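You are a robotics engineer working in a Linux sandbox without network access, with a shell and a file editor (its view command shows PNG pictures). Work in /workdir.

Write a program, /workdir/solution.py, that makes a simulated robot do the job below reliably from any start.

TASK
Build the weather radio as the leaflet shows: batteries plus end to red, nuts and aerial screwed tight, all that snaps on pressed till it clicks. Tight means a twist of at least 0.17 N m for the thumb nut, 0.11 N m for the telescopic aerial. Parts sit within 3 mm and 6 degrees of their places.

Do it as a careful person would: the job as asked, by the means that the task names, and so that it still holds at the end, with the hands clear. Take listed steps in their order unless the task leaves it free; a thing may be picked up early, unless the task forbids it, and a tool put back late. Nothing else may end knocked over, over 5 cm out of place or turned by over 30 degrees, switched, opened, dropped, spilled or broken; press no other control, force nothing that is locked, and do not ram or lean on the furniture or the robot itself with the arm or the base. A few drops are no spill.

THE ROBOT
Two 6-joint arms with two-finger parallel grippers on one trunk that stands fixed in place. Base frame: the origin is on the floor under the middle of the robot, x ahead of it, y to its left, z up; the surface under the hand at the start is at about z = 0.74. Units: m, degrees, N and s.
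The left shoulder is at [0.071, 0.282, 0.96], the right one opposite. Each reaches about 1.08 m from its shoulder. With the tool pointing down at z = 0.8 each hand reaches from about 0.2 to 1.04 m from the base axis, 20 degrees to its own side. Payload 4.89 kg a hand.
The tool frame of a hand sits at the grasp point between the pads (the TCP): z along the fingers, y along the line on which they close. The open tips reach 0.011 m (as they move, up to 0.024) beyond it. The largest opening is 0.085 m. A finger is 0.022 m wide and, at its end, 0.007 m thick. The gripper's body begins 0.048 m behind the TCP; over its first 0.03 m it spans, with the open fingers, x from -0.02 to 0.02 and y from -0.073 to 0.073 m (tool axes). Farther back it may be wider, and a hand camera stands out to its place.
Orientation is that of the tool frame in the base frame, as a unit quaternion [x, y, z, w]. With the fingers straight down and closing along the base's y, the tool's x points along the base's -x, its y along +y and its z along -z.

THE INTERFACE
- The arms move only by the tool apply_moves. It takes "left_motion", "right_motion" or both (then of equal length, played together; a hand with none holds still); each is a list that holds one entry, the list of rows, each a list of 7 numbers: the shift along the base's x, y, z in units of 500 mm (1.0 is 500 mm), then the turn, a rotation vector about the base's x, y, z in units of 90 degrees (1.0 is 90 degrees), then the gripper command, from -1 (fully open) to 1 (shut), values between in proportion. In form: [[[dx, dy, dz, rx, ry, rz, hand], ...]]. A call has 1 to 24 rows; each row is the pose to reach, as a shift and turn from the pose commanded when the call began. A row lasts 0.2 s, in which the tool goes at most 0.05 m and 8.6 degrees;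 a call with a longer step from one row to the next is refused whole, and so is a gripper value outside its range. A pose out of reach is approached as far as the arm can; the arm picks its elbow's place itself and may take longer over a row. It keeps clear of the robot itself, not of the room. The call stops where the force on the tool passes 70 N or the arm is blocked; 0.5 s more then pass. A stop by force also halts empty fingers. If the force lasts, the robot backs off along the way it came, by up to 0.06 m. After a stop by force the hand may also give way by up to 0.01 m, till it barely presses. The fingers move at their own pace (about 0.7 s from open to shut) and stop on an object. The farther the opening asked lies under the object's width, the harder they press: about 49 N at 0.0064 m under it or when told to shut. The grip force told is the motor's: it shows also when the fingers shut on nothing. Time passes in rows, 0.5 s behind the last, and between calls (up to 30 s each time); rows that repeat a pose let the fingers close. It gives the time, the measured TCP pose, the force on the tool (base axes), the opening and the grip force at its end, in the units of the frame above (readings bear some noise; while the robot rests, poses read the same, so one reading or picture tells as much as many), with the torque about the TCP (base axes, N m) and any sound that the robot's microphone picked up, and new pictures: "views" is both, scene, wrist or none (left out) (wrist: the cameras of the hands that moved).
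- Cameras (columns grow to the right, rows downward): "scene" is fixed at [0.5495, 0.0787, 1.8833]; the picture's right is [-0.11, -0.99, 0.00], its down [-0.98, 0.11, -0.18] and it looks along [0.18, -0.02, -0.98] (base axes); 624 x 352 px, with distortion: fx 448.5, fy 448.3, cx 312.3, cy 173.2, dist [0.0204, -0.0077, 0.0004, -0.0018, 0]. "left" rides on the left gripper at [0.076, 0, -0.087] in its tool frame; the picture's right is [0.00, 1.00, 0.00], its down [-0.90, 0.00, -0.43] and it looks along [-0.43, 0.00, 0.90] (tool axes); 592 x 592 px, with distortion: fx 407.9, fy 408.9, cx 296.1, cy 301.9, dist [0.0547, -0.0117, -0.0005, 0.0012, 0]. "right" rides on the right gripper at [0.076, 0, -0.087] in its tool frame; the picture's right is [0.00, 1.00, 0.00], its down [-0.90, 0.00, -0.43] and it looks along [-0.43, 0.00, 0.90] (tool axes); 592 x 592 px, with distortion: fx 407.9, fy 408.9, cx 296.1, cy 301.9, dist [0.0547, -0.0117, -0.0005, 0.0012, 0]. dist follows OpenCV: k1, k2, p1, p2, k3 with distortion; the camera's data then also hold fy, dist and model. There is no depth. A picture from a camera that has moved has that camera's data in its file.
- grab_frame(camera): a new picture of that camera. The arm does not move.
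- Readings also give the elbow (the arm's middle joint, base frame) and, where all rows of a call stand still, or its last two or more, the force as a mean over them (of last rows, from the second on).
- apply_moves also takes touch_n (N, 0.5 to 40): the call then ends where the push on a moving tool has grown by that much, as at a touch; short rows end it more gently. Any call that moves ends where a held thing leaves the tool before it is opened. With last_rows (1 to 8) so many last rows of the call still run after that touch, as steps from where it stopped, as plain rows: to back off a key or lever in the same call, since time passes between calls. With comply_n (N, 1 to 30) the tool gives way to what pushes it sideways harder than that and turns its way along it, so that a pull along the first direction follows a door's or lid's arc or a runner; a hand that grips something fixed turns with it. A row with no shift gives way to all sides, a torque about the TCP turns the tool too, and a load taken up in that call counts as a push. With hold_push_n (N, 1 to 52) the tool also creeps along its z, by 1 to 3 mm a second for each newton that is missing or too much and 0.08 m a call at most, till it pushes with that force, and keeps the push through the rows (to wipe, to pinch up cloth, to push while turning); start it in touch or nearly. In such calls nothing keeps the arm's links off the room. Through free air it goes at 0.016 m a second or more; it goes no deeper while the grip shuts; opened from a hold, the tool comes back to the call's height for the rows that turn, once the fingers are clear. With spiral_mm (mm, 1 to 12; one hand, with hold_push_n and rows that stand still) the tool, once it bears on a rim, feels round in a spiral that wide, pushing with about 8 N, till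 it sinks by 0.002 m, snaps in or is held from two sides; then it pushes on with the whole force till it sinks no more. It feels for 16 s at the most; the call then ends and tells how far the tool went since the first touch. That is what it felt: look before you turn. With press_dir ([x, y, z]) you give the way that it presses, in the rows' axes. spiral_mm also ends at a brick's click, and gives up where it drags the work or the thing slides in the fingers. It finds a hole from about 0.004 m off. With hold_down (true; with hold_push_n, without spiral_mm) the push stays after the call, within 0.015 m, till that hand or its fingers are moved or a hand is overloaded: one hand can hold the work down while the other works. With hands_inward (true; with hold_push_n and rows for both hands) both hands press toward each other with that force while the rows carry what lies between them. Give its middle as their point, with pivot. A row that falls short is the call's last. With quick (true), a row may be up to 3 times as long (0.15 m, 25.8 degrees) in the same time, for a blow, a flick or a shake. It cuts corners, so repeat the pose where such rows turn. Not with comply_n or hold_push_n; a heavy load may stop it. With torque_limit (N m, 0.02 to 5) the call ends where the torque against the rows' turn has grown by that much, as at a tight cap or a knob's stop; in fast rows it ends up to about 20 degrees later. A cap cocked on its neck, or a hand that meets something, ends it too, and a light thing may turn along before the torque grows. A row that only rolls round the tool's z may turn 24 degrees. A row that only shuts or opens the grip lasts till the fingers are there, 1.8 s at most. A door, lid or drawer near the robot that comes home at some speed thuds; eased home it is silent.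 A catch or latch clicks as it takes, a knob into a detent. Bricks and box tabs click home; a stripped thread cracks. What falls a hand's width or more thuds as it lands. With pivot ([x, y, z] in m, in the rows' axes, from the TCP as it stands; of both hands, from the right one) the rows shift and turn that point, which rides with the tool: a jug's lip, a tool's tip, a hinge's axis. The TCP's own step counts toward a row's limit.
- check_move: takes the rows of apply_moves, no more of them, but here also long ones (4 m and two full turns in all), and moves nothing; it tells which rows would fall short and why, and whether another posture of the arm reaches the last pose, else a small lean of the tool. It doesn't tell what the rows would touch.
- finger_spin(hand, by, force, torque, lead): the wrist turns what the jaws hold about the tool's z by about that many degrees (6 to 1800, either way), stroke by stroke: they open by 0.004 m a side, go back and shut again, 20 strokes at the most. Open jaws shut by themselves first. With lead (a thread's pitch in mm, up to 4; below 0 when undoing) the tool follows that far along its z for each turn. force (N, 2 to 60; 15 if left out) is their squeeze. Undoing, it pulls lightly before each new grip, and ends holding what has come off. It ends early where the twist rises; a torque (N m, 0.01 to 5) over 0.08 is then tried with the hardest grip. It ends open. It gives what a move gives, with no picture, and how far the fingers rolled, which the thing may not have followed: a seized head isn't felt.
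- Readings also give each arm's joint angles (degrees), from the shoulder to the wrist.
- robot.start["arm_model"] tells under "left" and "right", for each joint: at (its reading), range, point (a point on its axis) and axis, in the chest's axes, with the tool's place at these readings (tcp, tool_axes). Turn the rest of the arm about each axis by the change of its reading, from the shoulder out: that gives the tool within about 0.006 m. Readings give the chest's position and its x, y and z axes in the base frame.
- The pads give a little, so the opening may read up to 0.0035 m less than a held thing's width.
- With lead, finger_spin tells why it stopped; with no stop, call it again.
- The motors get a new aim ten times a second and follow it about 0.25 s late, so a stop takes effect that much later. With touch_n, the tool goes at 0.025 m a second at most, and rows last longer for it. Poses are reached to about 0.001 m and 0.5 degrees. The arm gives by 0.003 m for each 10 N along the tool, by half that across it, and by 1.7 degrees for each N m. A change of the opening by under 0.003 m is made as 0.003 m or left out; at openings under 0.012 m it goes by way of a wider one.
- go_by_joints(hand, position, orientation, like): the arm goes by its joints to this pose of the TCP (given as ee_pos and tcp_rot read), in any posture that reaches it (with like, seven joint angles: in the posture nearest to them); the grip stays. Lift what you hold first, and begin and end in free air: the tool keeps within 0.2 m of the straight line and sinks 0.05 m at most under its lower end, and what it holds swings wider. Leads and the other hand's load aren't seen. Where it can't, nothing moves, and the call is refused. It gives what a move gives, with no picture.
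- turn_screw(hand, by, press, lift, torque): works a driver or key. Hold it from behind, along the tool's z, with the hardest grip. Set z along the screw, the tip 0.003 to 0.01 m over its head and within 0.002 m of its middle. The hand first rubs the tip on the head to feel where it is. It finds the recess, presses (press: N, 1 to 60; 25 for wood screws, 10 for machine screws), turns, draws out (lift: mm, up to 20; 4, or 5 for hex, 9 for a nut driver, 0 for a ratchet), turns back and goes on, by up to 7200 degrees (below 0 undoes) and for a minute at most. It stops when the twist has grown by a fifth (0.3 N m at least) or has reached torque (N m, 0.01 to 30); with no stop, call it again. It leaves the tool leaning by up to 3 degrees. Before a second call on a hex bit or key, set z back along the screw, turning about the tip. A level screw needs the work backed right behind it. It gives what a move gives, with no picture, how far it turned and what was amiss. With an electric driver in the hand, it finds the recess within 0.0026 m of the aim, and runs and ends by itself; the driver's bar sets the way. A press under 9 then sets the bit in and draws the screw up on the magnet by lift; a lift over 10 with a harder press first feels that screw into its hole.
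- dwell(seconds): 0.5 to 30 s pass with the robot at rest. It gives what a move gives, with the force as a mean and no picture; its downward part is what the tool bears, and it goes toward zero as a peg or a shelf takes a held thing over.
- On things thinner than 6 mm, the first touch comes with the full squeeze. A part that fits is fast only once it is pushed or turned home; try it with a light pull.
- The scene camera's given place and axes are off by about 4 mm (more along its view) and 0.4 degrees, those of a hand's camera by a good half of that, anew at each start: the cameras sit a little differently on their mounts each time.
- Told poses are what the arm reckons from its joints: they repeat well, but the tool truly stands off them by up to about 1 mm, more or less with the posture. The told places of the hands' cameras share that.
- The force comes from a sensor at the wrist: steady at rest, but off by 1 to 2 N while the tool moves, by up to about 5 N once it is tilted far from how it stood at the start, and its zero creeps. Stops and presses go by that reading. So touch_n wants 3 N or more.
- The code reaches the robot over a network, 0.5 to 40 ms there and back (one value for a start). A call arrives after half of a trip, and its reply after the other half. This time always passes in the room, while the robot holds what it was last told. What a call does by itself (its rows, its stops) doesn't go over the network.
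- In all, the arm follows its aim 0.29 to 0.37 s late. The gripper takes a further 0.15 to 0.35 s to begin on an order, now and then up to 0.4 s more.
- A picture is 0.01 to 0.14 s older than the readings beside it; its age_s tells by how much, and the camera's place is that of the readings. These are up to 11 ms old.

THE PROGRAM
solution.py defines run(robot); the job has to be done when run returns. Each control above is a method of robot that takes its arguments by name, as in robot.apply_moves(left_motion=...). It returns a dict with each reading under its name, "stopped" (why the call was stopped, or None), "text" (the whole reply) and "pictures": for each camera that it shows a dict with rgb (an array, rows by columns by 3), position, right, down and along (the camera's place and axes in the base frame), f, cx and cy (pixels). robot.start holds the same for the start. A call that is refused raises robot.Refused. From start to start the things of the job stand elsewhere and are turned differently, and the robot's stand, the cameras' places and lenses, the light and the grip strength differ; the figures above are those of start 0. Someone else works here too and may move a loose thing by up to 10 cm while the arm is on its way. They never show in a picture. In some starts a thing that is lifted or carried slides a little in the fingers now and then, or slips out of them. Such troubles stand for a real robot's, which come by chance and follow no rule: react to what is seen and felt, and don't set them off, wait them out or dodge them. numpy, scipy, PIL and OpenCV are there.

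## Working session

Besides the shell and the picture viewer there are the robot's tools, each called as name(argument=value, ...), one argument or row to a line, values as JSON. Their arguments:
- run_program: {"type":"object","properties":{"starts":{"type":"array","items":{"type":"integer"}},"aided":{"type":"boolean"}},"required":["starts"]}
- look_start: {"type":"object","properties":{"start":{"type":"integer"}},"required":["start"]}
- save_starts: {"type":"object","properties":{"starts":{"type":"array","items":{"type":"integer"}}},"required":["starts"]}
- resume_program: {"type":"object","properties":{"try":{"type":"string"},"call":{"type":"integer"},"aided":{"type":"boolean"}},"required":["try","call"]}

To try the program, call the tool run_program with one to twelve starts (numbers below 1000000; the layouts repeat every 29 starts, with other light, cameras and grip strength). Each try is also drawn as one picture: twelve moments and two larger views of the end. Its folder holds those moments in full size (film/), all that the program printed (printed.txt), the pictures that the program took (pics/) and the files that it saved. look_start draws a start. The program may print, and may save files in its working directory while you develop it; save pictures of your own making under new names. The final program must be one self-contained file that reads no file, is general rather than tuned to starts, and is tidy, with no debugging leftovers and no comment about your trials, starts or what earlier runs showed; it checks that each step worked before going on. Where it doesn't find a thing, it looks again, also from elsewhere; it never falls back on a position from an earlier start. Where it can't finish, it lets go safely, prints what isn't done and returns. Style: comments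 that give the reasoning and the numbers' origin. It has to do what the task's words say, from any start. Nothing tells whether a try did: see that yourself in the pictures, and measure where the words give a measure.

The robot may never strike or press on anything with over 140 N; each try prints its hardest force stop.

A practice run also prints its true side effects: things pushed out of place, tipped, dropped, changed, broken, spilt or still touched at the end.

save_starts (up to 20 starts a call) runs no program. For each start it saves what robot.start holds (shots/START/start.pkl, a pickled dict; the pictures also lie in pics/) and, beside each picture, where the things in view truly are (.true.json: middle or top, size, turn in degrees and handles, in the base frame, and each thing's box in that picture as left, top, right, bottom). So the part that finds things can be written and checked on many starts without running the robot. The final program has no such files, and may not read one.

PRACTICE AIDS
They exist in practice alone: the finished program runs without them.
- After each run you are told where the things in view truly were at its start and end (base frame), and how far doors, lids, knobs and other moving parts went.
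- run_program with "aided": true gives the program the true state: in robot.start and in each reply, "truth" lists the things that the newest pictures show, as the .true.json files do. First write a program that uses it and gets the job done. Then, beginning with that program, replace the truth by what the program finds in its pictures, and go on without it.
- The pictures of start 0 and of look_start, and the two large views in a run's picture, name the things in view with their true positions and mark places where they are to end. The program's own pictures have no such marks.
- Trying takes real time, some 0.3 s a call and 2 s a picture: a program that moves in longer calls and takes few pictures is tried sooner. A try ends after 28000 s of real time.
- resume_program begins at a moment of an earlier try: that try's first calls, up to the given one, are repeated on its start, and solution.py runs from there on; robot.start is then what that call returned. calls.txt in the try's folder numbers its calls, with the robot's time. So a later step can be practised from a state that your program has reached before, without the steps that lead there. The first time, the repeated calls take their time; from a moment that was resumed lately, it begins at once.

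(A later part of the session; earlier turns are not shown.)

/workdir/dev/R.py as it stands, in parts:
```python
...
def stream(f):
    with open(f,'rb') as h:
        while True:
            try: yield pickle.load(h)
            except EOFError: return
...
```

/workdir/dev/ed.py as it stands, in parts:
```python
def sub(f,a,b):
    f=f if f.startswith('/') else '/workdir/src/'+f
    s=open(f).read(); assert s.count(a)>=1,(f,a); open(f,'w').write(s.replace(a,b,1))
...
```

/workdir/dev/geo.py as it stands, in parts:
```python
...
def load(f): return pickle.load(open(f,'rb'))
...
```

```bash
cd /workdir; cat src/k_job.py; cat dev/tail.py
```

```text
# ---------------------------------------------------------------------------------------------
# Building
# ---------------------------------------------------------------------------------------------

AROUND = np.array([spin(Z, heading) for heading in range(0, 360, 15)])
PRESSES = (15, 25, 35, 45, 52)                # N; push fits take up to 45
# The aerial's rod slips in the fingers at about the twist asked for, so its knurled foot is taken from the side.
FOOT_GRIPS = [Grip(mm(0, 0, z) @ tool_turn(0, lean, 180), 0.0176) for z, lean in ((28, 50), (27, 55), (27, 62))]
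STROKE = 30                                   # degrees


class Builder(Looker):
    def take(self, thing, hold):
        """Looks at the thing from 8 and from 3.5 cm, grips it, and checks its width."""
        arm, grasp, views = hold.arm, inverse(thing.T) @ hold.tool, []
        arm.asked = hold.opening
        self.travel(arm, backed(hold.tool, LOOK))
        for distance in (0.035, 0):
            views.append(self.look(arm))
            self.confirm(thing, views)
            if not arm.move(backed(thing.T @ grasp, distance), 0.006, touch_n=6):
                raise Mishap(f'the fingers met something on their way to the {thing.kind.name}')
        arm.set_fingers(0)
        if not -0.005 < arm.opening - hold.grip.width < 0.0025:               # the pads give by up to 3.5 mm
            raise Mishap(f'the {thing.kind.name} is not in the fingers as planned')
        arm.load, arm.width, arm.in_hand = thing, hold.grip.width, inverse(hold.grip.tool)

    def pick(self, thing, hold):
        arm = hold.arm
        self.take(thing, hold)
        seen, share = self.sight_load(arm, self.look(arm), arm.in_hand)
        arm.first_sight = arm.in_hand, seen, share
        arm.move(raised(arm.T, LIFT), 0.008)
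        thing.fallen = False

    def put_down(self, hold):
        arm = hold.arm
        place = hold.tool @ inverse(hold.grip.tool)
        self.travel(arm, raised(hold.tool, LIFT))
        self.follow_load(arm, self.look(arm))
        tool = place @ inverse(arm.in_hand)
        arm.move(raised(tool, LIFT))
        arm.feel(raised(tool, -0.004))
        if arm.T[2, 3] - tool[2, 3] > 0.005:
            raise Mishap(f'something lies where the {arm.load.kind.name} was to be put')
        arm.let_go(hold.opening)

    def carry_over(self, thing, legs):
        take, _, put = legs[0]
        self.pick(thing, take)
        self.put_down(put)

    def slide_chassis(self):
        """Nuts and aerial can only be screwed with the fingers straight down, which the arms can't do far out."""
        bench, chassis = self.bench, self.chassis
        while not within_reach(self.arms, [chassis.T], 0.001)[0]:
            way, blocking = plan_chassis(bench, self.arms)
            if way is None:
                raise Mishap('there is no place within reach for the chassis')
            if blocking:
                thing = min(blocking, key=lambda thing: thing.shape.radius)
                spots = bench.spots(thing, way[-1][:3, 3], [(chassis.shape, T) for T in way])
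                legs = plan(bench, self.arms, thing, spots)
                if not legs:
                    raise Mishap(f'the {thing.kind.name} can not be cleared out of the way of the chassis')
                self.carry_over(thing, legs)
                continue
            legs = plan(bench, self.arms, chassis, way[-1:])
            if not legs:
                raise Mishap('the chassis can not be gripped')
            take, _, put = legs[0]
            self.take(chassis, take)
            take.arm.move(way[-1] @ take.grip.tool, 0.01)
            take.arm.let_go(put.opening)
            self.follow_radio([self.look(take.arm)])

    def lower(self, arm, tool, step):
        """Feels a part into its seat and pushes it home; True if it came down far enough."""
        def high():
            return arm.T[2, 3] - tool[2, 3]

        arm.move(raised(tool, HOVER))
        rest = arm.force
        if arm.move(raised(tool, 0.016), 0.006, touch_n=6):
            arm.feel(raised(tool, -0.003))
        if step.push:
            arm.push(step.push)
            if high() > step.slack:
                arm.push(max(step.push, 8), spiral_mm=3)
        arm.ease(rest)
        return high() < step.slack

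    def insert(self, thing, step, hold):
        arm, chassis = hold.arm, self.chassis
        seat = inverse(chassis.T) @ hold.tool @ inverse(hold.grip.tool)
        arm.heard = ''
        for _ in range(3):
            self.travel(arm, raised(chassis.T @ seat @ inverse(arm.in_hand), HOVER))
            view = self.look(arm)
            self.follow_load(arm, view)
            self.follow_radio([view])
            if self.lower(arm, chassis.T @ seat @ inverse(arm.in_hand), step):
                thing.seat, thing.clicked = step.seat, 'snap' in arm.heard
                arm.let_go(hold.opening)
                self.bench.place_radio(chassis.T)
                return
            arm.move(raised(arm.T, HOVER), 0.01)
        raise Mishap(f'the {thing.kind.name} does not go into its place')

    def inspect(self, thing, arm):
        """Checks in a picture that a part has stayed in its seat."""
        view = self.look(arm)
        self.follow_radio([view])
        others = neighbours(self.bench.bodies(thing), thing.shape, thing.T)
        T, share = fit([view], thing.shape, thing.T, ASKEW, others)
        return share

    def hold_upright(self, thing, grips, gaps=GAPS):
        """The best hold on a seated part by one of the grips, which may be turned to any heading."""
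        headings = inverse(pose(turn=thing.T[:3, :3])) @ AROUND
        hold = min((best_hold(self.bench, arm, thing, thing.T, grip, symmetries=headings, gaps=gaps)
                    for arm in self.arms for grip in grips),
                   key=lambda hold: hold.cost + 0.5 * np.linalg.norm((hold.arm.T - thing.T)[:2, 3]))
        if hold.cost == np.inf:
            raise Mishap(f'no hand can get at the {thing.kind.name}')
        return hold

    def approach(self, thing, hold):
        """Brings the hand close to a hold on a seated part, and returns that hold's pose as now seen."""
        grasp = inverse(thing.T) @ hold.tool
        hold.arm.asked = hold.opening
        self.travel(hold.arm, backed(hold.tool, HOVER))
        self.follow_radio([self.look(hold.arm)])
        return thing.T @ grasp

    def touch_top(self, thing, top):
        """Sets the shut fingertips on a part. Returns the arm, its force in free air, and the part's height
        above where it should be."""
        above = 0.008
        tips = [Grip(mm(0, 0, top) @ raised(backed(tool_turn(0, lean, 180), tip_reach(0)), above), 0) for lean in (0, 12)]
        hold = self.hold_upright(thing, tips, gaps=[0])
        arm, tool = hold.arm, self.approach(thing, hold)
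        arm.move(raised(tool, 0.004), 0.01)
        rest = arm.force
        if not arm.feel(raised(tool, -above - 0.008)):
            raise Mishap(f'the {thing.kind.name} is not in its place')
        return arm, rest, arm.T[2, 3] - tool[2, 3] + above

    def press(self, thing, step):
        arm, rest, high = self.touch_top(thing, step.top)
        arm.heard = ''
        for force in PRESSES:
            arm.push(force)
            if 'snap' in arm.heard:
                thing.clicked = True
                break
        arm.ease(rest)
        arm.move(backed(arm.T, LOOK), 0.02)
        if not thing.clicked:
            raise Mishap(f'the {thing.kind.name} does not click')

    def spin_down(self, thing, torque, turns):
        """Twirls a part down its thread from above; True if the twist rose to the torque within so many turns."""
        hold = self.hold_upright(thing, thing.kind.grips[:1])
        arm, tool = hold.arm, self.approach(thing, hold)
        if not arm.move(tool, 0.006, touch_n=6):
            raise Mishap(f'the fingers met something on their way to the {thing.kind.name}')
        for _ in range(turns):
            turns -= arm.twirl(min(1440, int(360 * turns)), torque) / 360
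            if arm.stopped or turns < 0.3:
                break
        tight = 'rose to the torque' in arm.stopped
        arm.let_go(hold.opening)
        return tight

    def tighten_foot(self, thing, torque):
        """Turns the aerial clockwise by its foot, stroke by stroke, till two strokes running end at the torque."""
        strokes = [[best_hold(self.bench, arm, thing, thing.T, grip, symmetries=(heading @ spin(Z, -turn))[None])
                    for turn in (0, STROKE / 2, STROKE)] for arm in self.arms for grip in FOOT_GRIPS for heading in AROUND]
        holds = min(strokes, key=lambda holds: sum(hold.cost for hold in holds))
        if any(hold.cost == np.inf for hold in holds):
            raise Mishap('no hand can get at the foot of the aerial')
        arm, tool, stops = holds[0].arm, self.approach(thing, holds[0]), 0
        for _ in range(15):
            if not arm.move(tool, 0.006, touch_n=8):
                raise Mishap('the fingers met something on their way to the aerial')
            arm.set_fingers(0)
            way = [twisted(arm.T, np.radians([0, 0, 0, 0, 0, -turn]), tool[:3, 3]) for turn in range(2, STROKE + 1, 2)]
            stops = 0 if arm.follow(way, torque_limit=torque) else stops + 1
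            arm.set_fingers(holds[0].opening)
            if stops == 2:
                break
        arm.let_go(holds[0].opening)
        return stops == 2

    def screw(self, thing, step):
        """The twist aimed at lies well above the one asked for, as the wrist's reading is noisy."""
        if thing.kind.name == 'aerial':
            self.spin_down(thing, 0.07, 5)
            tight = self.tighten_foot(thing, step.twist + 0.1)
        else:
            tight = self.spin_down(thing, step.twist + 0.05, 8)
        if not tight:
            raise Mishap(f'the {thing.kind.name} does not get tight')

    def place(self, step):
        """Brings the handiest part of a kind into its seat, changing grips on the way where that is needed."""
        for _ in range(5):
            things = self.fetch(step.kind)
            for thing in things:
                if step.holds(inverse(self.chassis.T) @ thing.T):             # it has fallen right into its place
                    thing.seat = step.seat
                    return
            plans = [(plan_seating(self.bench, self.arms, thing, step), thing) for thing in things]
            plans = [(legs, thing) for legs, thing in plans if legs]
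            if not plans:
                raise Mishap(f'no hand can bring the {step.kind.name} to its place')
            legs, thing = min(plans, key=lambda p: sum(take.cost + put.cost + HANDLING for take, _, put in p[0]))
            if len(legs) == 1:
                take, _, put = legs[0]
                self.pick(thing, take)
                self.insert(thing, step, put)
                self.inspect(thing, put.arm)
                return
            self.carry_over(thing, legs)
        raise Mishap(f'the {step.kind.name} does not come to lie as it can be fitted')

    def work(self, step):
        """Does what is still missing of a step."""
        def part():
            return next((thing for thing in self.bench.things if thing.seat is step.seat), None)

        if not part():
            self.slide_chassis()
            self.place(step)
        thing = part()
        if step.top and not thing.clicked:
            self.press(thing, step)
        if step.twist:
            self.screw(thing, step)
        if step.kind.name in ('panel', 'lid'):            # from now on the radio is known by their edges
            self.bench.things.remove(thing)
            self.chassis.shape = self.chassis.shape.joined(thing.shape, step.seat[:3, 3])

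    def recover(self):
        """Frees the hands: a load is put down on a free spot, and empty fingers open a little and draw back."""
        for arm in self.arms:
            if arm.load and arm.load.seat is None:
                thing, grip = arm.load, Grip(inverse(arm.in_hand), arm.width)
                holds = [best_hold(self.bench, arm, thing, T, grip) for T in self.bench.spots(thing, thing.middle)]
                hold = min(holds, key=lambda hold: hold.cost, default=None)
                if hold and hold.cost < np.inf:
                    self.put_down(hold)
            elif arm.T[2, 3] < TABLE + 0.1:
                arm.let_go(max(arm.asked, arm.opening + 0.008 * (arm.opening > 0.002)))

    def attempt(self, action, *arguments):
        """Tries an action till it works, some times; False if it doesn't."""
        for retry in range(8):
            try:
                if retry:
                    self.recover()
                action(*arguments)
                return True
            except Mishap as mishap:
                print(f'Trouble: {mishap}.')
        return False

    def leave(self):
        for arm in self.arms:
            self.park(arm)


def run(robot):
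    builder, left = Builder(robot), list(STEPS)
    if builder.attempt(builder.take_stock):
        while left and builder.attempt(builder.work, left[0]):
            left.pop(0)
    if left:
        builder.attempt(builder.recover)
    builder.attempt(builder.leave)
    print('Not done: ' + ', '.join(step.kind.name for step in left) if left else 'The radio is built.')


# ============================ development logging (not part of the final file) ============================
import pickle as _pk, time as _tm, traceback as _tb
_S = dict(n=0, t=0.0, truth=None, f=None)
_TRUE = {'chassis': 'radio chassis', 'panel': 'radio panel', 'lid': 'battery lid', 'battery': 'radio battery', 'aerial': 'telescopic aerial',
         'crank': 'winding crank', 'bulb': 'alert lamp', 'cap': 'lamp dome', 'stand': 'parts rest', 'tray': 'battery rest'}
import builtins as _bi
def _p(*a):
    with open('dev.txt', 'a') as f: _bi.print(f"[{_S['n']}]", *a, file=f)
def print(*a):
    _p(*a)
    if not str(a[0]).startswith('Trouble'): _bi.print(*a)
def _r(v, k=1): return str(np.round(np.asarray(v, float), k).tolist()).replace(',', '')
def _rel(A, B, about=np.zeros(3), axes=np.eye(3)):
    return f"{_r((carry(B, about) - carry(A, about)) @ axes * 1000)}{_r(turn_between(A, B) @ axes)}"
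def _true(t):
    c = [x for x in _S['truth'] or () if x['name'] == _TRUE.get(t.kind.name, t.kind.name)]
    if not c: return ''
    x = min(c, key=lambda x: np.linalg.norm(np.array(x['centre']) - t.middle))
    return f" TRUE-me {_r((np.array(x['centre']) - t.middle) * 1000, 0)} yaw {x['yaw']} tilt {x['tilt']} z {x['foot_top_z']}"
class _Rec:
    def __init__(s, robot):
        s.r, s.start, s.Refused = robot, robot.start, robot.Refused
        s.dump('start', {}, robot.start)
    def dump(s, name, kw, r):
        if _S['f'] is None: return
        d = dict(r); d['pictures'] = {c: {k: v for k, v in p.items() if k != 'rgb'} for c, p in (r.get('pictures') or {}).items()}
        _pk.dump((name, kw, d), _S['f']); _S['f'].flush()
    def __getattr__(s, name):
        def call(**kw):
            r = getattr(s.r, name)(**kw); _S['n'] += 1; _S['t'] = r.get('time_s', _S['t'])
            if r.get('pictures') and r.get('truth') is not None: _S['truth'] = r['truth']
            s.dump(name, kw, r)
            side = kw.get('hand') or ('left' if 'left_motion' in kw else 'right')
            odd = [l[:170] for l in r['text'].split('\n') if l and 'joints allow' not in l and not l.startswith(('time_s', 'left_', 'right_', 'chest', 'strokes', 'picture'))]
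            odd = ['touch' if 'as much as was asked' in l else l for l in odd]
            opts = {k: v for k, v in kw.items() if not k.endswith('motion') and k not in ('views', 'press_dir', 'hand', 'force', 'lead')}
            if odd or 'hold_push_n' in kw or 'torque_limit' in kw:
                _p('   ', side[0], name[:6], opts, 'at', _r(np.array(r[side + '_ee_pos']) * 1000), 'F', _r(r[side + '_force']), 'tz', r[side + '_wrist_torque'][2], 'w', r[side + '_grip_width'], '|', '; '.join(odd))
            return r
        return call
def _wrap(cls, name, before=None, after=None):
    f = getattr(cls, name)
    def g(s, *a, **k):
        m = before(s, *a, **k) if before else None
        r = f(s, *a, **k)
        if after: after(s, m, r, *a, **k)
        return r
    setattr(cls, name, g)
def _h(h): return f"{h.arm.side[0]} lean {angle(h.tool[:3, 2], -Z):.0f} w {h.grip.width * 1000:.0f} open {h.opening * 1000:.0f} cost {h.cost:.1f} at {_r(h.tool[:3, 3], 3)}"
_find, _fit = find, fit
def find(views, kind, *a):
    r = _find(views, kind, *a); _p('  find', kind.name, f'{r[0]:.2f}', '' if r[1] is None else _r(carry(r[1], kind.shape.middle), 3)); return r
_wrap(Looker, 'refit', lambda s, t, *a: t.T, lambda s, T0, r, t, v, *a: _p('  refit', t.kind.name, len(v), f'share {r:.2f}', _rel(T0, t.T, t.shape.middle), _true(t) if t.kind.name != 'chassis' else ''))
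_wrap(Looker, 'sight_load', None, lambda s, m, r, arm, v, H: _p('  sight', f'share {r[1]:.2f}', _rel(H, r[0], arm.load.shape.middle), _true(arm.load)))
_wrap(Looker, 'follow_load', None, lambda s, m, r, arm, v: arm.in_hand is not arm.first_sight[0] and _p('  SLID', _rel(arm.first_sight[0], arm.in_hand, arm.load.shape.middle), _true(arm.load)))
_wrap(Looker, 'search', lambda s, k, *a: _p('SEARCH', k.name))
_wrap(Builder, 'take', lambda s, t, h: _p(' take', t.kind.name, _h(h)), lambda s, m, r, t, h: _p(f'  gripped {h.arm.opening * 1000:.1f} F', _r(h.arm.force)))
_wrap(Builder, 'put_down', lambda s, h: _p(' put_down', _h(h)))
_wrap(Builder, 'insert', lambda s, t, st, h: _p(' insert', t.kind.name, _h(h)))
_wrap(Builder, 'lower', None, lambda s, m, r, arm, tool, st: _p('  lowered', r, _rel(tool, arm.T, axes=s.chassis.T[:3, :3]), 'F', _r(arm.force), arm.heard))
_wrap(Builder, 'approach', lambda s, t, h: _p(' approach', t.kind.name, _h(h)))
_wrap(Builder, 'touch_top', None, lambda s, m, r, t, top: _p(f'  top high {r[2] * 1000:.1f} z {r[0].T[2, 3] * 1000:.1f}'))
_wrap(Arm, 'ease', None, lambda s, m, r, rest: _p(f'  eased z {s.T[2, 3] * 1000:.1f} F', _r(s.force - rest)))
def _insp(s, m, r, t, arm):
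    T, sh = _fit([_S['view']], t.shape, t.T, ASKEW, neighbours(s.bench.bodies(t), t.shape, t.T))
    _p('  inspect', t.kind.name, f'share {sh:.2f}', _rel(t.T, T, t.shape.middle, s.chassis.T[:3, :3]), _true(t))
_wrap(Builder, 'inspect', None, _insp)
def _snap(s, m, view, arm):
    _S['view'] = view; b = s.bench
    d = dict(n=_S['n'], side=arm.side, pic={k: v for k, v in arm.pictures[arm.side].items() if k != 'rgb'}, truth=_S['truth'], low=b.low, high=b.high, solids=s.chassis and s.chassis.shape.solids,
             things=[(t.kind.name, t.T, t.seat, t.lost, t.fallen) for t in b.things],
             arms=[dict({k: getattr(a, k) for k in ('T', 'opening', 'asked', 'mount_error', 'top_colour', 'in_hand', 'width', 'first_sight')}, load=a.load and b.things.index(a.load)) for a in s.arms])
    if _S.get('cl') is not b.clutter: _S['cl'] = b.clutter; d['clutter'] = (np.packbits(b.clutter == 0), b.foreign, b.on_top)
    with open('snaps.pkl', 'ab') as f: _pk.dump(d, f)
_wrap(Looker, 'look', None, _snap)
_wrap(Looker, 'trace', lambda s, t: _p('TRACE', t.kind.name, _r(t.middle, 3)))
def _step(s, st):
    _S['b'] = s; _p('STEP', STEPS.index(st), st.kind.name, f"cpu {_tm.process_time():.0f} t {_S['t']:.0f}")
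_wrap(Builder, 'work', _step)
_wrap(Builder, 'recover', lambda s: _p('RECOVER'))
_run = run
def run(robot):
    _S['f'] = None if getattr(robot, 'replay', 0) else open('log.pkl', 'wb')
    if 'STOP_AT' in globals(): del STEPS[STOP_AT:]
    try: _run(_Rec(robot))
    except Exception: _tb.print_exc(); print(_tb.format_exc())
    _p('END', f'cpu {_tm.process_time():.0f}')
```

```bash
cd /workdir; ls -la runs/020_start87 runs/020_start90 runs/018_start53 2>/dev/null | head -50; du -sh runs; df -h . | tail -1; cat dev/R.py; cat dev/lib.py; cat dev/mk.py; ls runs/020_start87/pics | head; ls shots | head -40
```

```text
runs/018_start53:
total 18392
drwxr-xr-x  2 agent agent    4096 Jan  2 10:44 .
drwxr-xr-x 52 agent agent    4096 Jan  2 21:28 ..
-rw-r--r--  1 agent agent     632 Jan  1  1970 calls.txt
-rw-r--r--  1 agent agent 1224386 Jan  1  1970 film.png
-rw-r--r--  1 agent agent 1054269 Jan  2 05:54 left_c0.pkl
-rw-r--r--  1 agent agent 1054269 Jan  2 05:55 left_c1.pkl
-rw-r--r--  1 agent agent 1054269 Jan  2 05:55 left_c2.pkl
-rw-r--r--  1 agent agent 1054269 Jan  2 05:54 left_s0.pkl
-rw-r--r--  1 agent agent 1054269 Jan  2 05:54 left_s1.pkl
-rw-r--r--  1 agent agent 1054269 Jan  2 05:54 left_s2.pkl
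-rw-r--r--  1 agent agent 1054269 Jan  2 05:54 left_s3.pkl
-rw-r--r--  1 agent agent       0 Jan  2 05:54 printed.txt
-rw-r--r--  1 agent agent 1054270 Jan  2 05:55 right_c0.pkl
-rw-r--r--  1 agent agent 1054270 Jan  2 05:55 right_c1.pkl
-rw-r--r--  1 agent agent 1054270 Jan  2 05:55 right_c2.pkl
-rw-r--r--  1 agent agent 1054270 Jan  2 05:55 right_s0.pkl
-rw-r--r--  1 agent agent 1054270 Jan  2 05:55 right_s1.pkl
-rw-r--r--  1 agent agent 1054270 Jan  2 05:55 right_s2.pkl
-rw-r--r--  1 agent agent 1054270 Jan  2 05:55 right_s3.pkl
-rw-r--r--  1 agent agent   32477 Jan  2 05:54 solution.py
-rw-r--r--  1 agent agent 2768770 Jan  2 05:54 start.pkl

runs/020_start87:
total 2772
drwxr-xr-x  4 agent agent    4096 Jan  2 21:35 .
drwxr-xr-x 52 agent agent    4096 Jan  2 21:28 ..
-rw-r--r--  1 agent agent    6356 Jan  1  1970 calls.txt
drwxr-xr-x  2 agent agent    4096 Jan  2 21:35 film
-rw-r--r--  1 agent agent 1380216 Jan  1  1970 film.png
drwxr-xr-x  2 agent agent    4096 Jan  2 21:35 pics
-rw-r--r--  1 agent agent   20706 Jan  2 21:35 printed.txt
-rw-r--r--  1 agent agent 1298540 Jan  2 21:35 snaps.pkl
-rw-r--r--  1 agent agent   95727 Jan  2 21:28 solution.py

runs/020_start90:
total 2672
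drwxr-xr-x  4 agent agent    4096 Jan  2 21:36 .
drwxr-xr-x 52 agent agent    4096 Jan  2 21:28 ..
-rw-r--r--  1 agent agent    5779 Jan  1  1970 calls.txt
drwxr-xr-x  2 agent agent    4096 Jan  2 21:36 film
-rw-r--r--  1 agent agent 1393974 Jan  1  1970 film.png
drwxr-xr-x  2 agent agent    4096 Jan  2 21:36 pics
-rw-r--r--  1 agent agent   17363 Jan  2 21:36 printed.txt
-rw-r--r--  1 agent agent 1185225 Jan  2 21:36 snaps.pkl
-rw-r--r--  1 agent agent   95727 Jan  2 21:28 solution.py
1.1G	runs
/dev/vda        252G  2.8G   79G   4% /
# offline access to a run's snapshots
from lib import *
from PIL import Image
def stream(f):
    with open(f,'rb') as h:
        while True:
            try: yield pickle.load(h)
            except EOFError: return
class FR: pass
_c={}
def rd(start,run=None): return sorted(glob.glob(f'/workdir/runs/{run or "*"}_start{start}'))[-1]
def snaps(d):
    if d not in _c: _c[d]=list(stream(d+'/snaps.pkl'))
    return _c[d]
def state(d,n,clutter=True):
    """builder and view at the picture of call n (or the last one before)"""
    S=snaps(d); i=max(k for k,s in enumerate(S) if s['n']<=n); s=S[i]
    r=FR(); r.start=next(stream(d+'/log.pkl'))[2]; B=Builder(r); b=B.bench
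    b.low,b.high=s['low'],s['high']
    if b.low is None: s2=next(x for x in S if x['low'] is not None); b.low,b.high=s2['low'],s2['high']
    c=[x['clutter'] for x in S[:i+1] if 'clutter' in x][-1]
    b.foreign,b.on_top=c[1],c[2]
    if clutter: b.clutter=ndimage.distance_transform_edt(np.unpackbits(c[0])[:b.clutter.size].reshape(b.clutter.shape)==0)*b.grid.cell; b.carved=True
    for name,T,seat,lost,fallen in s['things']:
        t=Thing(KINDS[name],T); t.seat,t.lost,t.fallen=seat,lost,fallen; b.things.append(t)
        if seat is not None and name!='chassis': t.seat=min((st.seat for st in STEPS),key=lambda x:np.abs(x-seat).sum())
    if s['solids'] is not None and len(s['solids'])!=len(CHASSIS.solids):
        B.chassis.shape=CHASSIS.joined(PANEL,STEPS[7].seat[:3,3])
        if not b.one('lid'): B.chassis.shape=B.chassis.shape.joined(LID,STEPS[8].seat[:3,3])
    for a,x in zip(B.arms,s['arms']):
        a.__dict__.update(x); a.load=None if x['load'] is None else b.things[x['load']]
        if a.top_colour is None: a.top_colour=next(y['arms'][a.side=='right']['top_colour'] for y in S if y['arms'][a.side=='right']['top_colour'] is not None)
    B.truth=s['truth']
    return B,viewof(d,s,B)
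def picfile(d,s):
    S=snaps(d); fs=sorted((f for f in glob.glob(d+'/pics/*.png') if not os.path.basename(f).startswith('000')),key=lambda f:int(os.path.basename(f).split('_')[0]))
    f=fs[[x['n'] for x in S].index(s['n'])]; assert s['side'] in f; return f
def viewof(d,s,B):
    if isinstance(s,int): s=[x for x in snaps(d) if x['n']<=s][-1]
    a=B.arms[s['side']=='right']; keep=a.T,a.opening; x=s['arms'][s['side']=='right']; a.T,a.opening=x['T'],x['opening']
    v=View(dict(s['pic'],rgb=np.array(Image.open(picfile(d,s)).convert('RGB'))),a,B.bench); a.T,a.opening=keep; return v
def label(im,t): cv2.putText(im,str(t),(4,18),0,.6,(0,255,255),2); return im
if __name__=='__main__':
    # python R.py start:n[:name,...] ... -> sheet of pictures with the outlines of the named things
    ims=[]
    for spec in sys.argv[1:]:
        st,n,*names=spec.split(':'); d=rd(st); B,v=state(d,int(n),False)
        items=[(t.shape,t.T,B.bench.bodies(t)) for t in B.bench.things if names and any(t.kind.name.startswith(x) for x in names[0].split(','))]
        ims.append(label(draw(v,items,1 if len(sys.argv)>3 else 1.6),spec))
    sheet(ims,min(3,len(ims)))
import glob,pickle,os,time,sys
for _f in sorted(glob.glob('/workdir/src/[a-z]_*.py')): exec(compile(open(_f).read(),_f,'exec'))
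def load(f): return pickle.load(open(f,'rb'))
def rundir(l): return glob.glob(f'/workdir/runs/01[678]_start{l+29}')[0]
class FakeArm:
    def __init__(s,side): s.side=side; s.mount_error=np.eye(4); s.top_colour=None
def mkview(f,arm,b=None):
    p=load(f); arm.T,arm.opening=p['T'],p['opening']; return View(p,arm,b)
def survey_views(l):
    arms=[FakeArm('left'),FakeArm('right')]; V=[];Cv=[]; b=Bench()
    for a in arms:
        vs=[mkview(f'{rundir(l)}/{a.side}_s{k}.pkl',a,b) for k in range(4)]; a.top_colour=np.median([v.patches[0][1] for v in vs],0); V+=vs
        Cv+=[mkview(f'{rundir(l)}/{a.side}_c{k}.pkl',a,b) for k in range(3)]
    b.measure(V)
    return arms,V,Cv
def draw(v,items,sc=2,crop=None,gamma=0.8):
    im=cv2.resize((255*(np.clip(v.rgb,0,255)/255)**gamma).astype(np.uint8)[:,:,::-1],None,fx=sc,fy=sc,interpolation=cv2.INTER_CUBIC)
    allp=[]
    for it in items:
        shape,T=it[:2]; o=Outline(v,shape,T,it[2] if len(it)>2 else (),3000); px=v.project(carry(T,o.points)); off,w=o.match(T,3); allp.append(px)
        for p,a,b in zip(px,off,w):
            cv2.circle(im,tuple(np.round((p+0.5)*sc-0.5).astype(int)),1 if sc>1.5 else 0,(0,255,0) if b>0 and abs(a)<1.5 else (255,0,255),-1)
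    if crop:
        c=np.vstack(allp); c=((c.min(0)+c.max(0))/2*sc).astype(int) if len(c) else np.array([300,300])*sc
        c=np.int32(c); im=cv2.copyMakeBorder(im,crop,crop,crop,crop,0)[c[1]:c[1]+2*crop,c[0]:c[0]+2*crop]
    return np.ascontiguousarray(im)
def sheet(ims,cols,f='/workdir/dev/m.png'):
    ims=list(ims)
    while len(ims)%cols: ims.append(ims[0]*0)
    cv2.imwrite(f,np.vstack([np.hstack(ims[i:i+cols]) for i in range(0,len(ims),cols)]))
def yaw(T): return np.degrees(np.arctan2(T[1,0],T[0,0]))
TRUE={'chassis':'radio chassis','panel':'radio panel','lid':'battery lid','battery':'radio battery','aerial':'telescopic aerial','crank':'winding crank','bulb':'alert lamp','cap':'lamp dome','stand':'parts rest','tray':'battery rest'}
import sys,glob
s=''.join(open(f).read() for f in sorted(glob.glob('/workdir/src/[a-z]_*.py')))
if sys.argv[1:2]!=['final']: s+=open('/workdir/dev/tail.py').read()+'\n'.join(sys.argv[1:])+'\n'
compile(s,'solution.py','exec'); open('/workdir/solution.py','w').write(s); print(len(s.splitlines()),'lines')
000_left.json
000_left.png
000_right.json
000_right.png
000_scene.json
000_scene.png
004_left.json
004_left.png
006_left.json
006_left.png
0
1
10
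11
12
13
14
15
16
17
18
19
2
20
21
22
23
24
25
26
27
28
3
4
5
6
7
8
9
```

```bash
cd /workdir/dev; export OPENBLAS_NUM_THREADS=1; python - <<'E'
from ed import *
sub('/workdir/dev/tail.py',"None if getattr(robot, 'replay', 0) else open('log.pkl', 'wb')","open('log.pkl', 'wb')")
sub('/workdir/dev/R.py',"r.start=next(stream(d+'/log.pkl'))[2];","r.start=next(stream(d+'/log.pkl'))[2] if os.path.exists(d+'/log.pkl') else load(f\"/workdir/shots/{int(d.split('start')[-1])%29}/start.pkl\");")
E
cat ed.py; grep -n "ferrite\|sight\|Trouble\|SLID" ../runs/020_start87/printed.txt | cut -c1-200 | head -50
```

```text
def sub(f,a,b):
    f=f if f.startswith('/') else '/workdir/src/'+f
    s=open(f).read(); assert s.count(a)>=1,(f,a); open(f,'w').write(s.replace(a,b,1))
def between(f,a,b,new):
    """replace from the start of a up to (not including) b"""
    f=f if f.startswith('/') else '/workdir/src/'+f
    s=open(f).read(); i=s.index(a); j=len(s) if b is None else s.index(b,i+1); open(f,'w').write(s[:i]+new+s[j:])
9:[33 71s]   find ferrite rod 0.74 [0.714 -0.367 0.748]
27:[41 106s]   sight share 0.59 [-1.4 -0.6 1.8][0.4 0.8 -0.3]  TRUE-me [-0.0 -0.0 -0.0] yaw 19.0 tilt 0 z [0.74, 0.793]
29:[46 112s]   sight share 0.59 [-0.2 -0.1 -0.3][-0.1 0.5 0.1]  TRUE-me [0.0 0.0 -0.0] yaw 0.0 tilt 0 z [0.79, 0.844]
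43:[62 145s]   sight share 0.65 [0.7 0.9 -0.4][0.8 0.1 -0.0]  TRUE-me [-2.0 1.0 0.0] yaw -26.0 tilt 0 z [0.74, 0.773]
45:[67 152s]   sight share 0.72 [-0.5 -0.1 -0.1][-0.0 -0.2 -0.0]  TRUE-me [-0.0 2.0 -0.0] yaw -99.0 tilt 1 z [0.79, 0.824]
58:[82 176s]   sight share 0.79 [0.1 1.0 -0.3][0.3 0.1 0.1]  TRUE-me [-1.0 1.0 1.0] yaw 171.0 tilt 0 z [0.74, 0.781]
61:Trouble: the tuner board slipped out of the fingers.
71:[95 201s]   sight share 0.81 [-0.2 0.8 0.2][-0.1 0.2 -0.1]  TRUE-me [-1.0 0.0 1.0] yaw -165.0 tilt 0 z [0.74, 0.781]
73:[100 208s]   sight share 0.59 [0.5 0.3 -0.1][-0.2 -0.0 -0.0]  TRUE-me [-0.0 -0.0 0.0] yaw -90.0 tilt 1 z [0.803, 0.845]
74:[100 208s]   sight share 0.26 [-1.2 0.3 0.0][-0.2 -0.4 -0.1]  TRUE-me [-0.0 -0.0 0.0] yaw -90.0 tilt 1 z [0.803, 0.845]
75:[100 208s]   sight share 0.31 [2.2 0.3 -0.4][-0.4 -0.2 0.0]  TRUE-me [-0.0 -0.0 0.0] yaw -90.0 tilt 1 z [0.803, 0.845]
76:[100 208s]   sight share 0.59 [0.5 0.3 -6.9][-0.2 -0.0 -0.0]  TRUE-me [-0.0 -0.0 0.0] yaw -90.0 tilt 1 z [0.803, 0.845]
77:[100 208s]   sight share 0.41 [-3.6 0.3 4.8][0.0 -9.8 0.0]  TRUE-me [-0.0 -0.0 0.0] yaw -90.0 tilt 1 z [0.803, 0.845]
78:[100 208s]   sight share 0.39 [3.8 0.3 -7.1][0.1 3.0 -0.1]  TRUE-me [-0.0 -0.0 0.0] yaw -90.0 tilt 1 z [0.803, 0.845]
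86:[108 220s] STEP 3 ferrite rod cpu 24
87:[108 220s]  take ferrite rod r lean 15 w 16 open 38 cost 0.1 at [0.712 -0.369 0.769]
88:[111 227s]   refit ferrite rod 1 share 0.93 [0.2 0.7 -0.0][-0.0 0.0 0.2]  TRUE-me [-0.0 1.0 0.0] yaw 44.0 tilt 0 z [0.74, 0.756]
89:[113 230s]   refit ferrite rod 2 share 0.91 [0.2 0.0 -0.0][-0.0 0.0 0.0]  TRUE-me [-1.0 1.0 0.0] yaw 44.0 tilt 0 z [0.74, 0.756]
91:[116 235s]   sight share 0.89 [0.2 -0.8 -0.1][-0.0 1.1 -0.1]  TRUE-me [-1.0 0.0 0.0] yaw 44.0 tilt 0 z [0.74, 0.756]
92:[117 236s]  insert ferrite rod r lean 15 w 16 open 24 cost 0.6 at [0.845 0.078 0.788]
93:[121 242s]   sight share 0.41 [-0.6 -0.2 -0.2][0.0 0.6 0.2]  TRUE-me [-1.0 0.0 0.0] yaw 0.0 tilt 1 z [0.804, 0.82]
94:[121 242s]   sight share 0.39 [-5.2 -0.2 -2.9][0.1 0.8 0.2]  TRUE-me [-1.0 0.0 0.0] yaw 0.0 tilt 1 z [0.804, 0.82]
95:[121 242s]   sight share 0.41 [3.8 -0.2 2.6][0.0 0.4 0.2]  TRUE-me [-1.0 0.0 0.0] yaw 0.0 tilt 1 z [0.804, 0.82]
96:[121 242s]   sight share 0.40 [-3.5 -0.1 -3.6][0.1 -0.4 0.2]  TRUE-me [-1.0 0.0 0.0] yaw 0.0 tilt 1 z [0.804, 0.82]
97:[121 242s]   sight share 0.40 [-3.6 -0.2 -2.0][0.1 -13.2 0.2]  TRUE-me [-1.0 0.0 0.0] yaw 0.0 tilt 1 z [0.804, 0.82]
98:[121 242s]   sight share 0.11 [0.6 -0.0 -0.1][0.1 -1.1 -0.0]  TRUE-me [-1.0 0.0 0.0] yaw 0.0 tilt 1 z [0.804, 0.82]
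99:Trouble: the ferrite rod has shifted in the fingers.
102:[125 247s]   sight share 0.76 [-0.1 0.1 -0.0][0.0 -0.3 0.1]  TRUE-me [-1.0 -0.0 -0.0] yaw 30.0 tilt 1 z [0.769, 0.785]
104:[129 255s] STEP 3 ferrite rod cpu 25
105:[129 255s]  take ferrite rod l lean 0 w 16 open 38 cost 0.0 at [0.666 -0.051 0.768]
106:[132 264s]   refit ferrite rod 1 share 0.92 [1.8 -4.6 -0.0][-0.0 0.0 -0.1]  TRUE-me [0.0 1.0 0.0] yaw 30.0 tilt 35 z [0.737, 0.759]
107:[134 267s]   refit ferrite rod 2 share 0.89 [-0.1 0.1 -0.0][-0.0 0.0 -0.1]  TRUE-me [0.0 0.0 0.0] yaw 30.0 tilt 35 z [0.737, 0.759]
109:[137 272s]   sight share 0.82 [0.0 0.8 0.6][0.0 1.3 0.2]  TRUE-me [-0.0 0.0 -0.0] yaw 30.0 tilt 34 z [0.737, 0.758]
110:[138 273s]  insert ferrite rod l lean 0 w 16 open 24 cost 0.4 at [0.848 0.078 0.786]
111:[142 278s]   sight share 0.31 [-0.3 -0.0 -0.1][0.1 -0.3 0.0]  TRUE-me [-1.0 1.0 -1.0] yaw 0.0 tilt 34 z [0.8, 0.822]
112:[142 278s]   sight share 0.17 [3.7 -0.0 0.2][0.0 -3.1 -0.3]  TRUE-me [-1.0 1.0 -1.0] yaw 0.0 tilt 34 z [0.8, 0.822]
113:[142 278s]   sight share 0.29 [5.3 -0.1 1.7][0.0 -3.0 -0.0]  TRUE-me [-1.0 1.0 -1.0] yaw 0.0 tilt 34 z [0.8, 0.822]
114:[142 278s]   sight share 0.31 [-2.0 -0.0 -4.6][0.0 -4.6 -0.0]  TRUE-me [-1.0 1.0 -1.0] yaw 0.0 tilt 34 z [0.8, 0.822]
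115:[142 278s]   sight share 0.29 [-2.9 0.1 -3.3][0.0 -8.3 -0.0]  TRUE-me [-1.0 1.0 -1.0] yaw 0.0 tilt 34 z [0.8, 0.822]
116:[142 278s]   sight share 0.23 [3.6 -0.2 1.7][-0.2 -15.8 0.5]  TRUE-me [-1.0 1.0 -1.0] yaw 0.0 tilt 34 z [0.8, 0.822]
117:Trouble: the ferrite rod has shifted in the fingers.
120:[146 283s]   sight share 0.80 [-0.3 0.2 0.2][-0.0 0.1 -0.1]  TRUE-me [-1.0 1.0 -1.0] yaw 0.0 tilt 34 z [0.767, 0.789]
122:[150 290s] STEP 3 ferrite rod cpu 26
123:[150 290s]  take ferrite rod l lean 0 w 16 open 38 cost 0.0 at [0.68 0.299 0.768]
124:[152 292s]   refit ferrite rod 1 share 0.91 [-0.8 0.0 -0.0][0.0 0.0 -0.1]  TRUE-me [-1.0 1.0 -0.0] yaw 0.0 tilt 34 z [0.737, 0.758]
125:[154 295s]   refit ferrite rod 2 share 0.87 [-0.1 0.2 -0.0][0.0 0.0 -0.1]  TRUE-me [-1.0 0.0 -0.0] yaw 0.0 tilt 34 z [0.737, 0.758]
127:[157 300s]   sight share 0.82 [-0.4 0.7 1.2][0.0 1.3 0.1]  TRUE-me [-1.0 0.0 -1.0] yaw 0.0 tilt 33 z [0.737, 0.758]
128:[158 301s]  insert ferrite rod l lean 0 w 16 open 24 cost 0.4 at [0.848 0.078 0.786]
129:[162 306s]   sight share 0.32 [-0.2 0.1 -0.0][0.0 -0.5 -0.0]  TRUE-me [-1.0 0.0 -1.0] yaw 0.0 tilt 33 z [0.8, 0.821]
130:[162 306s]   sight share 0.14 [3.9 0.0 0.3][0.0 -2.4 -0.3]  TRUE-me [-1.0 0.0 -1.0] yaw 0.0 tilt 33 z [0.8, 0.821]
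```

```bash
cd /workdir/dev; export OPENBLAS_NUM_THREADS=1; python R.py 87:116:ferrite 87:121:ferrite 87:137:ferrite 87:142:ferrite 87:100:tuner 87:82:tuner
```

```text
(no output)
```

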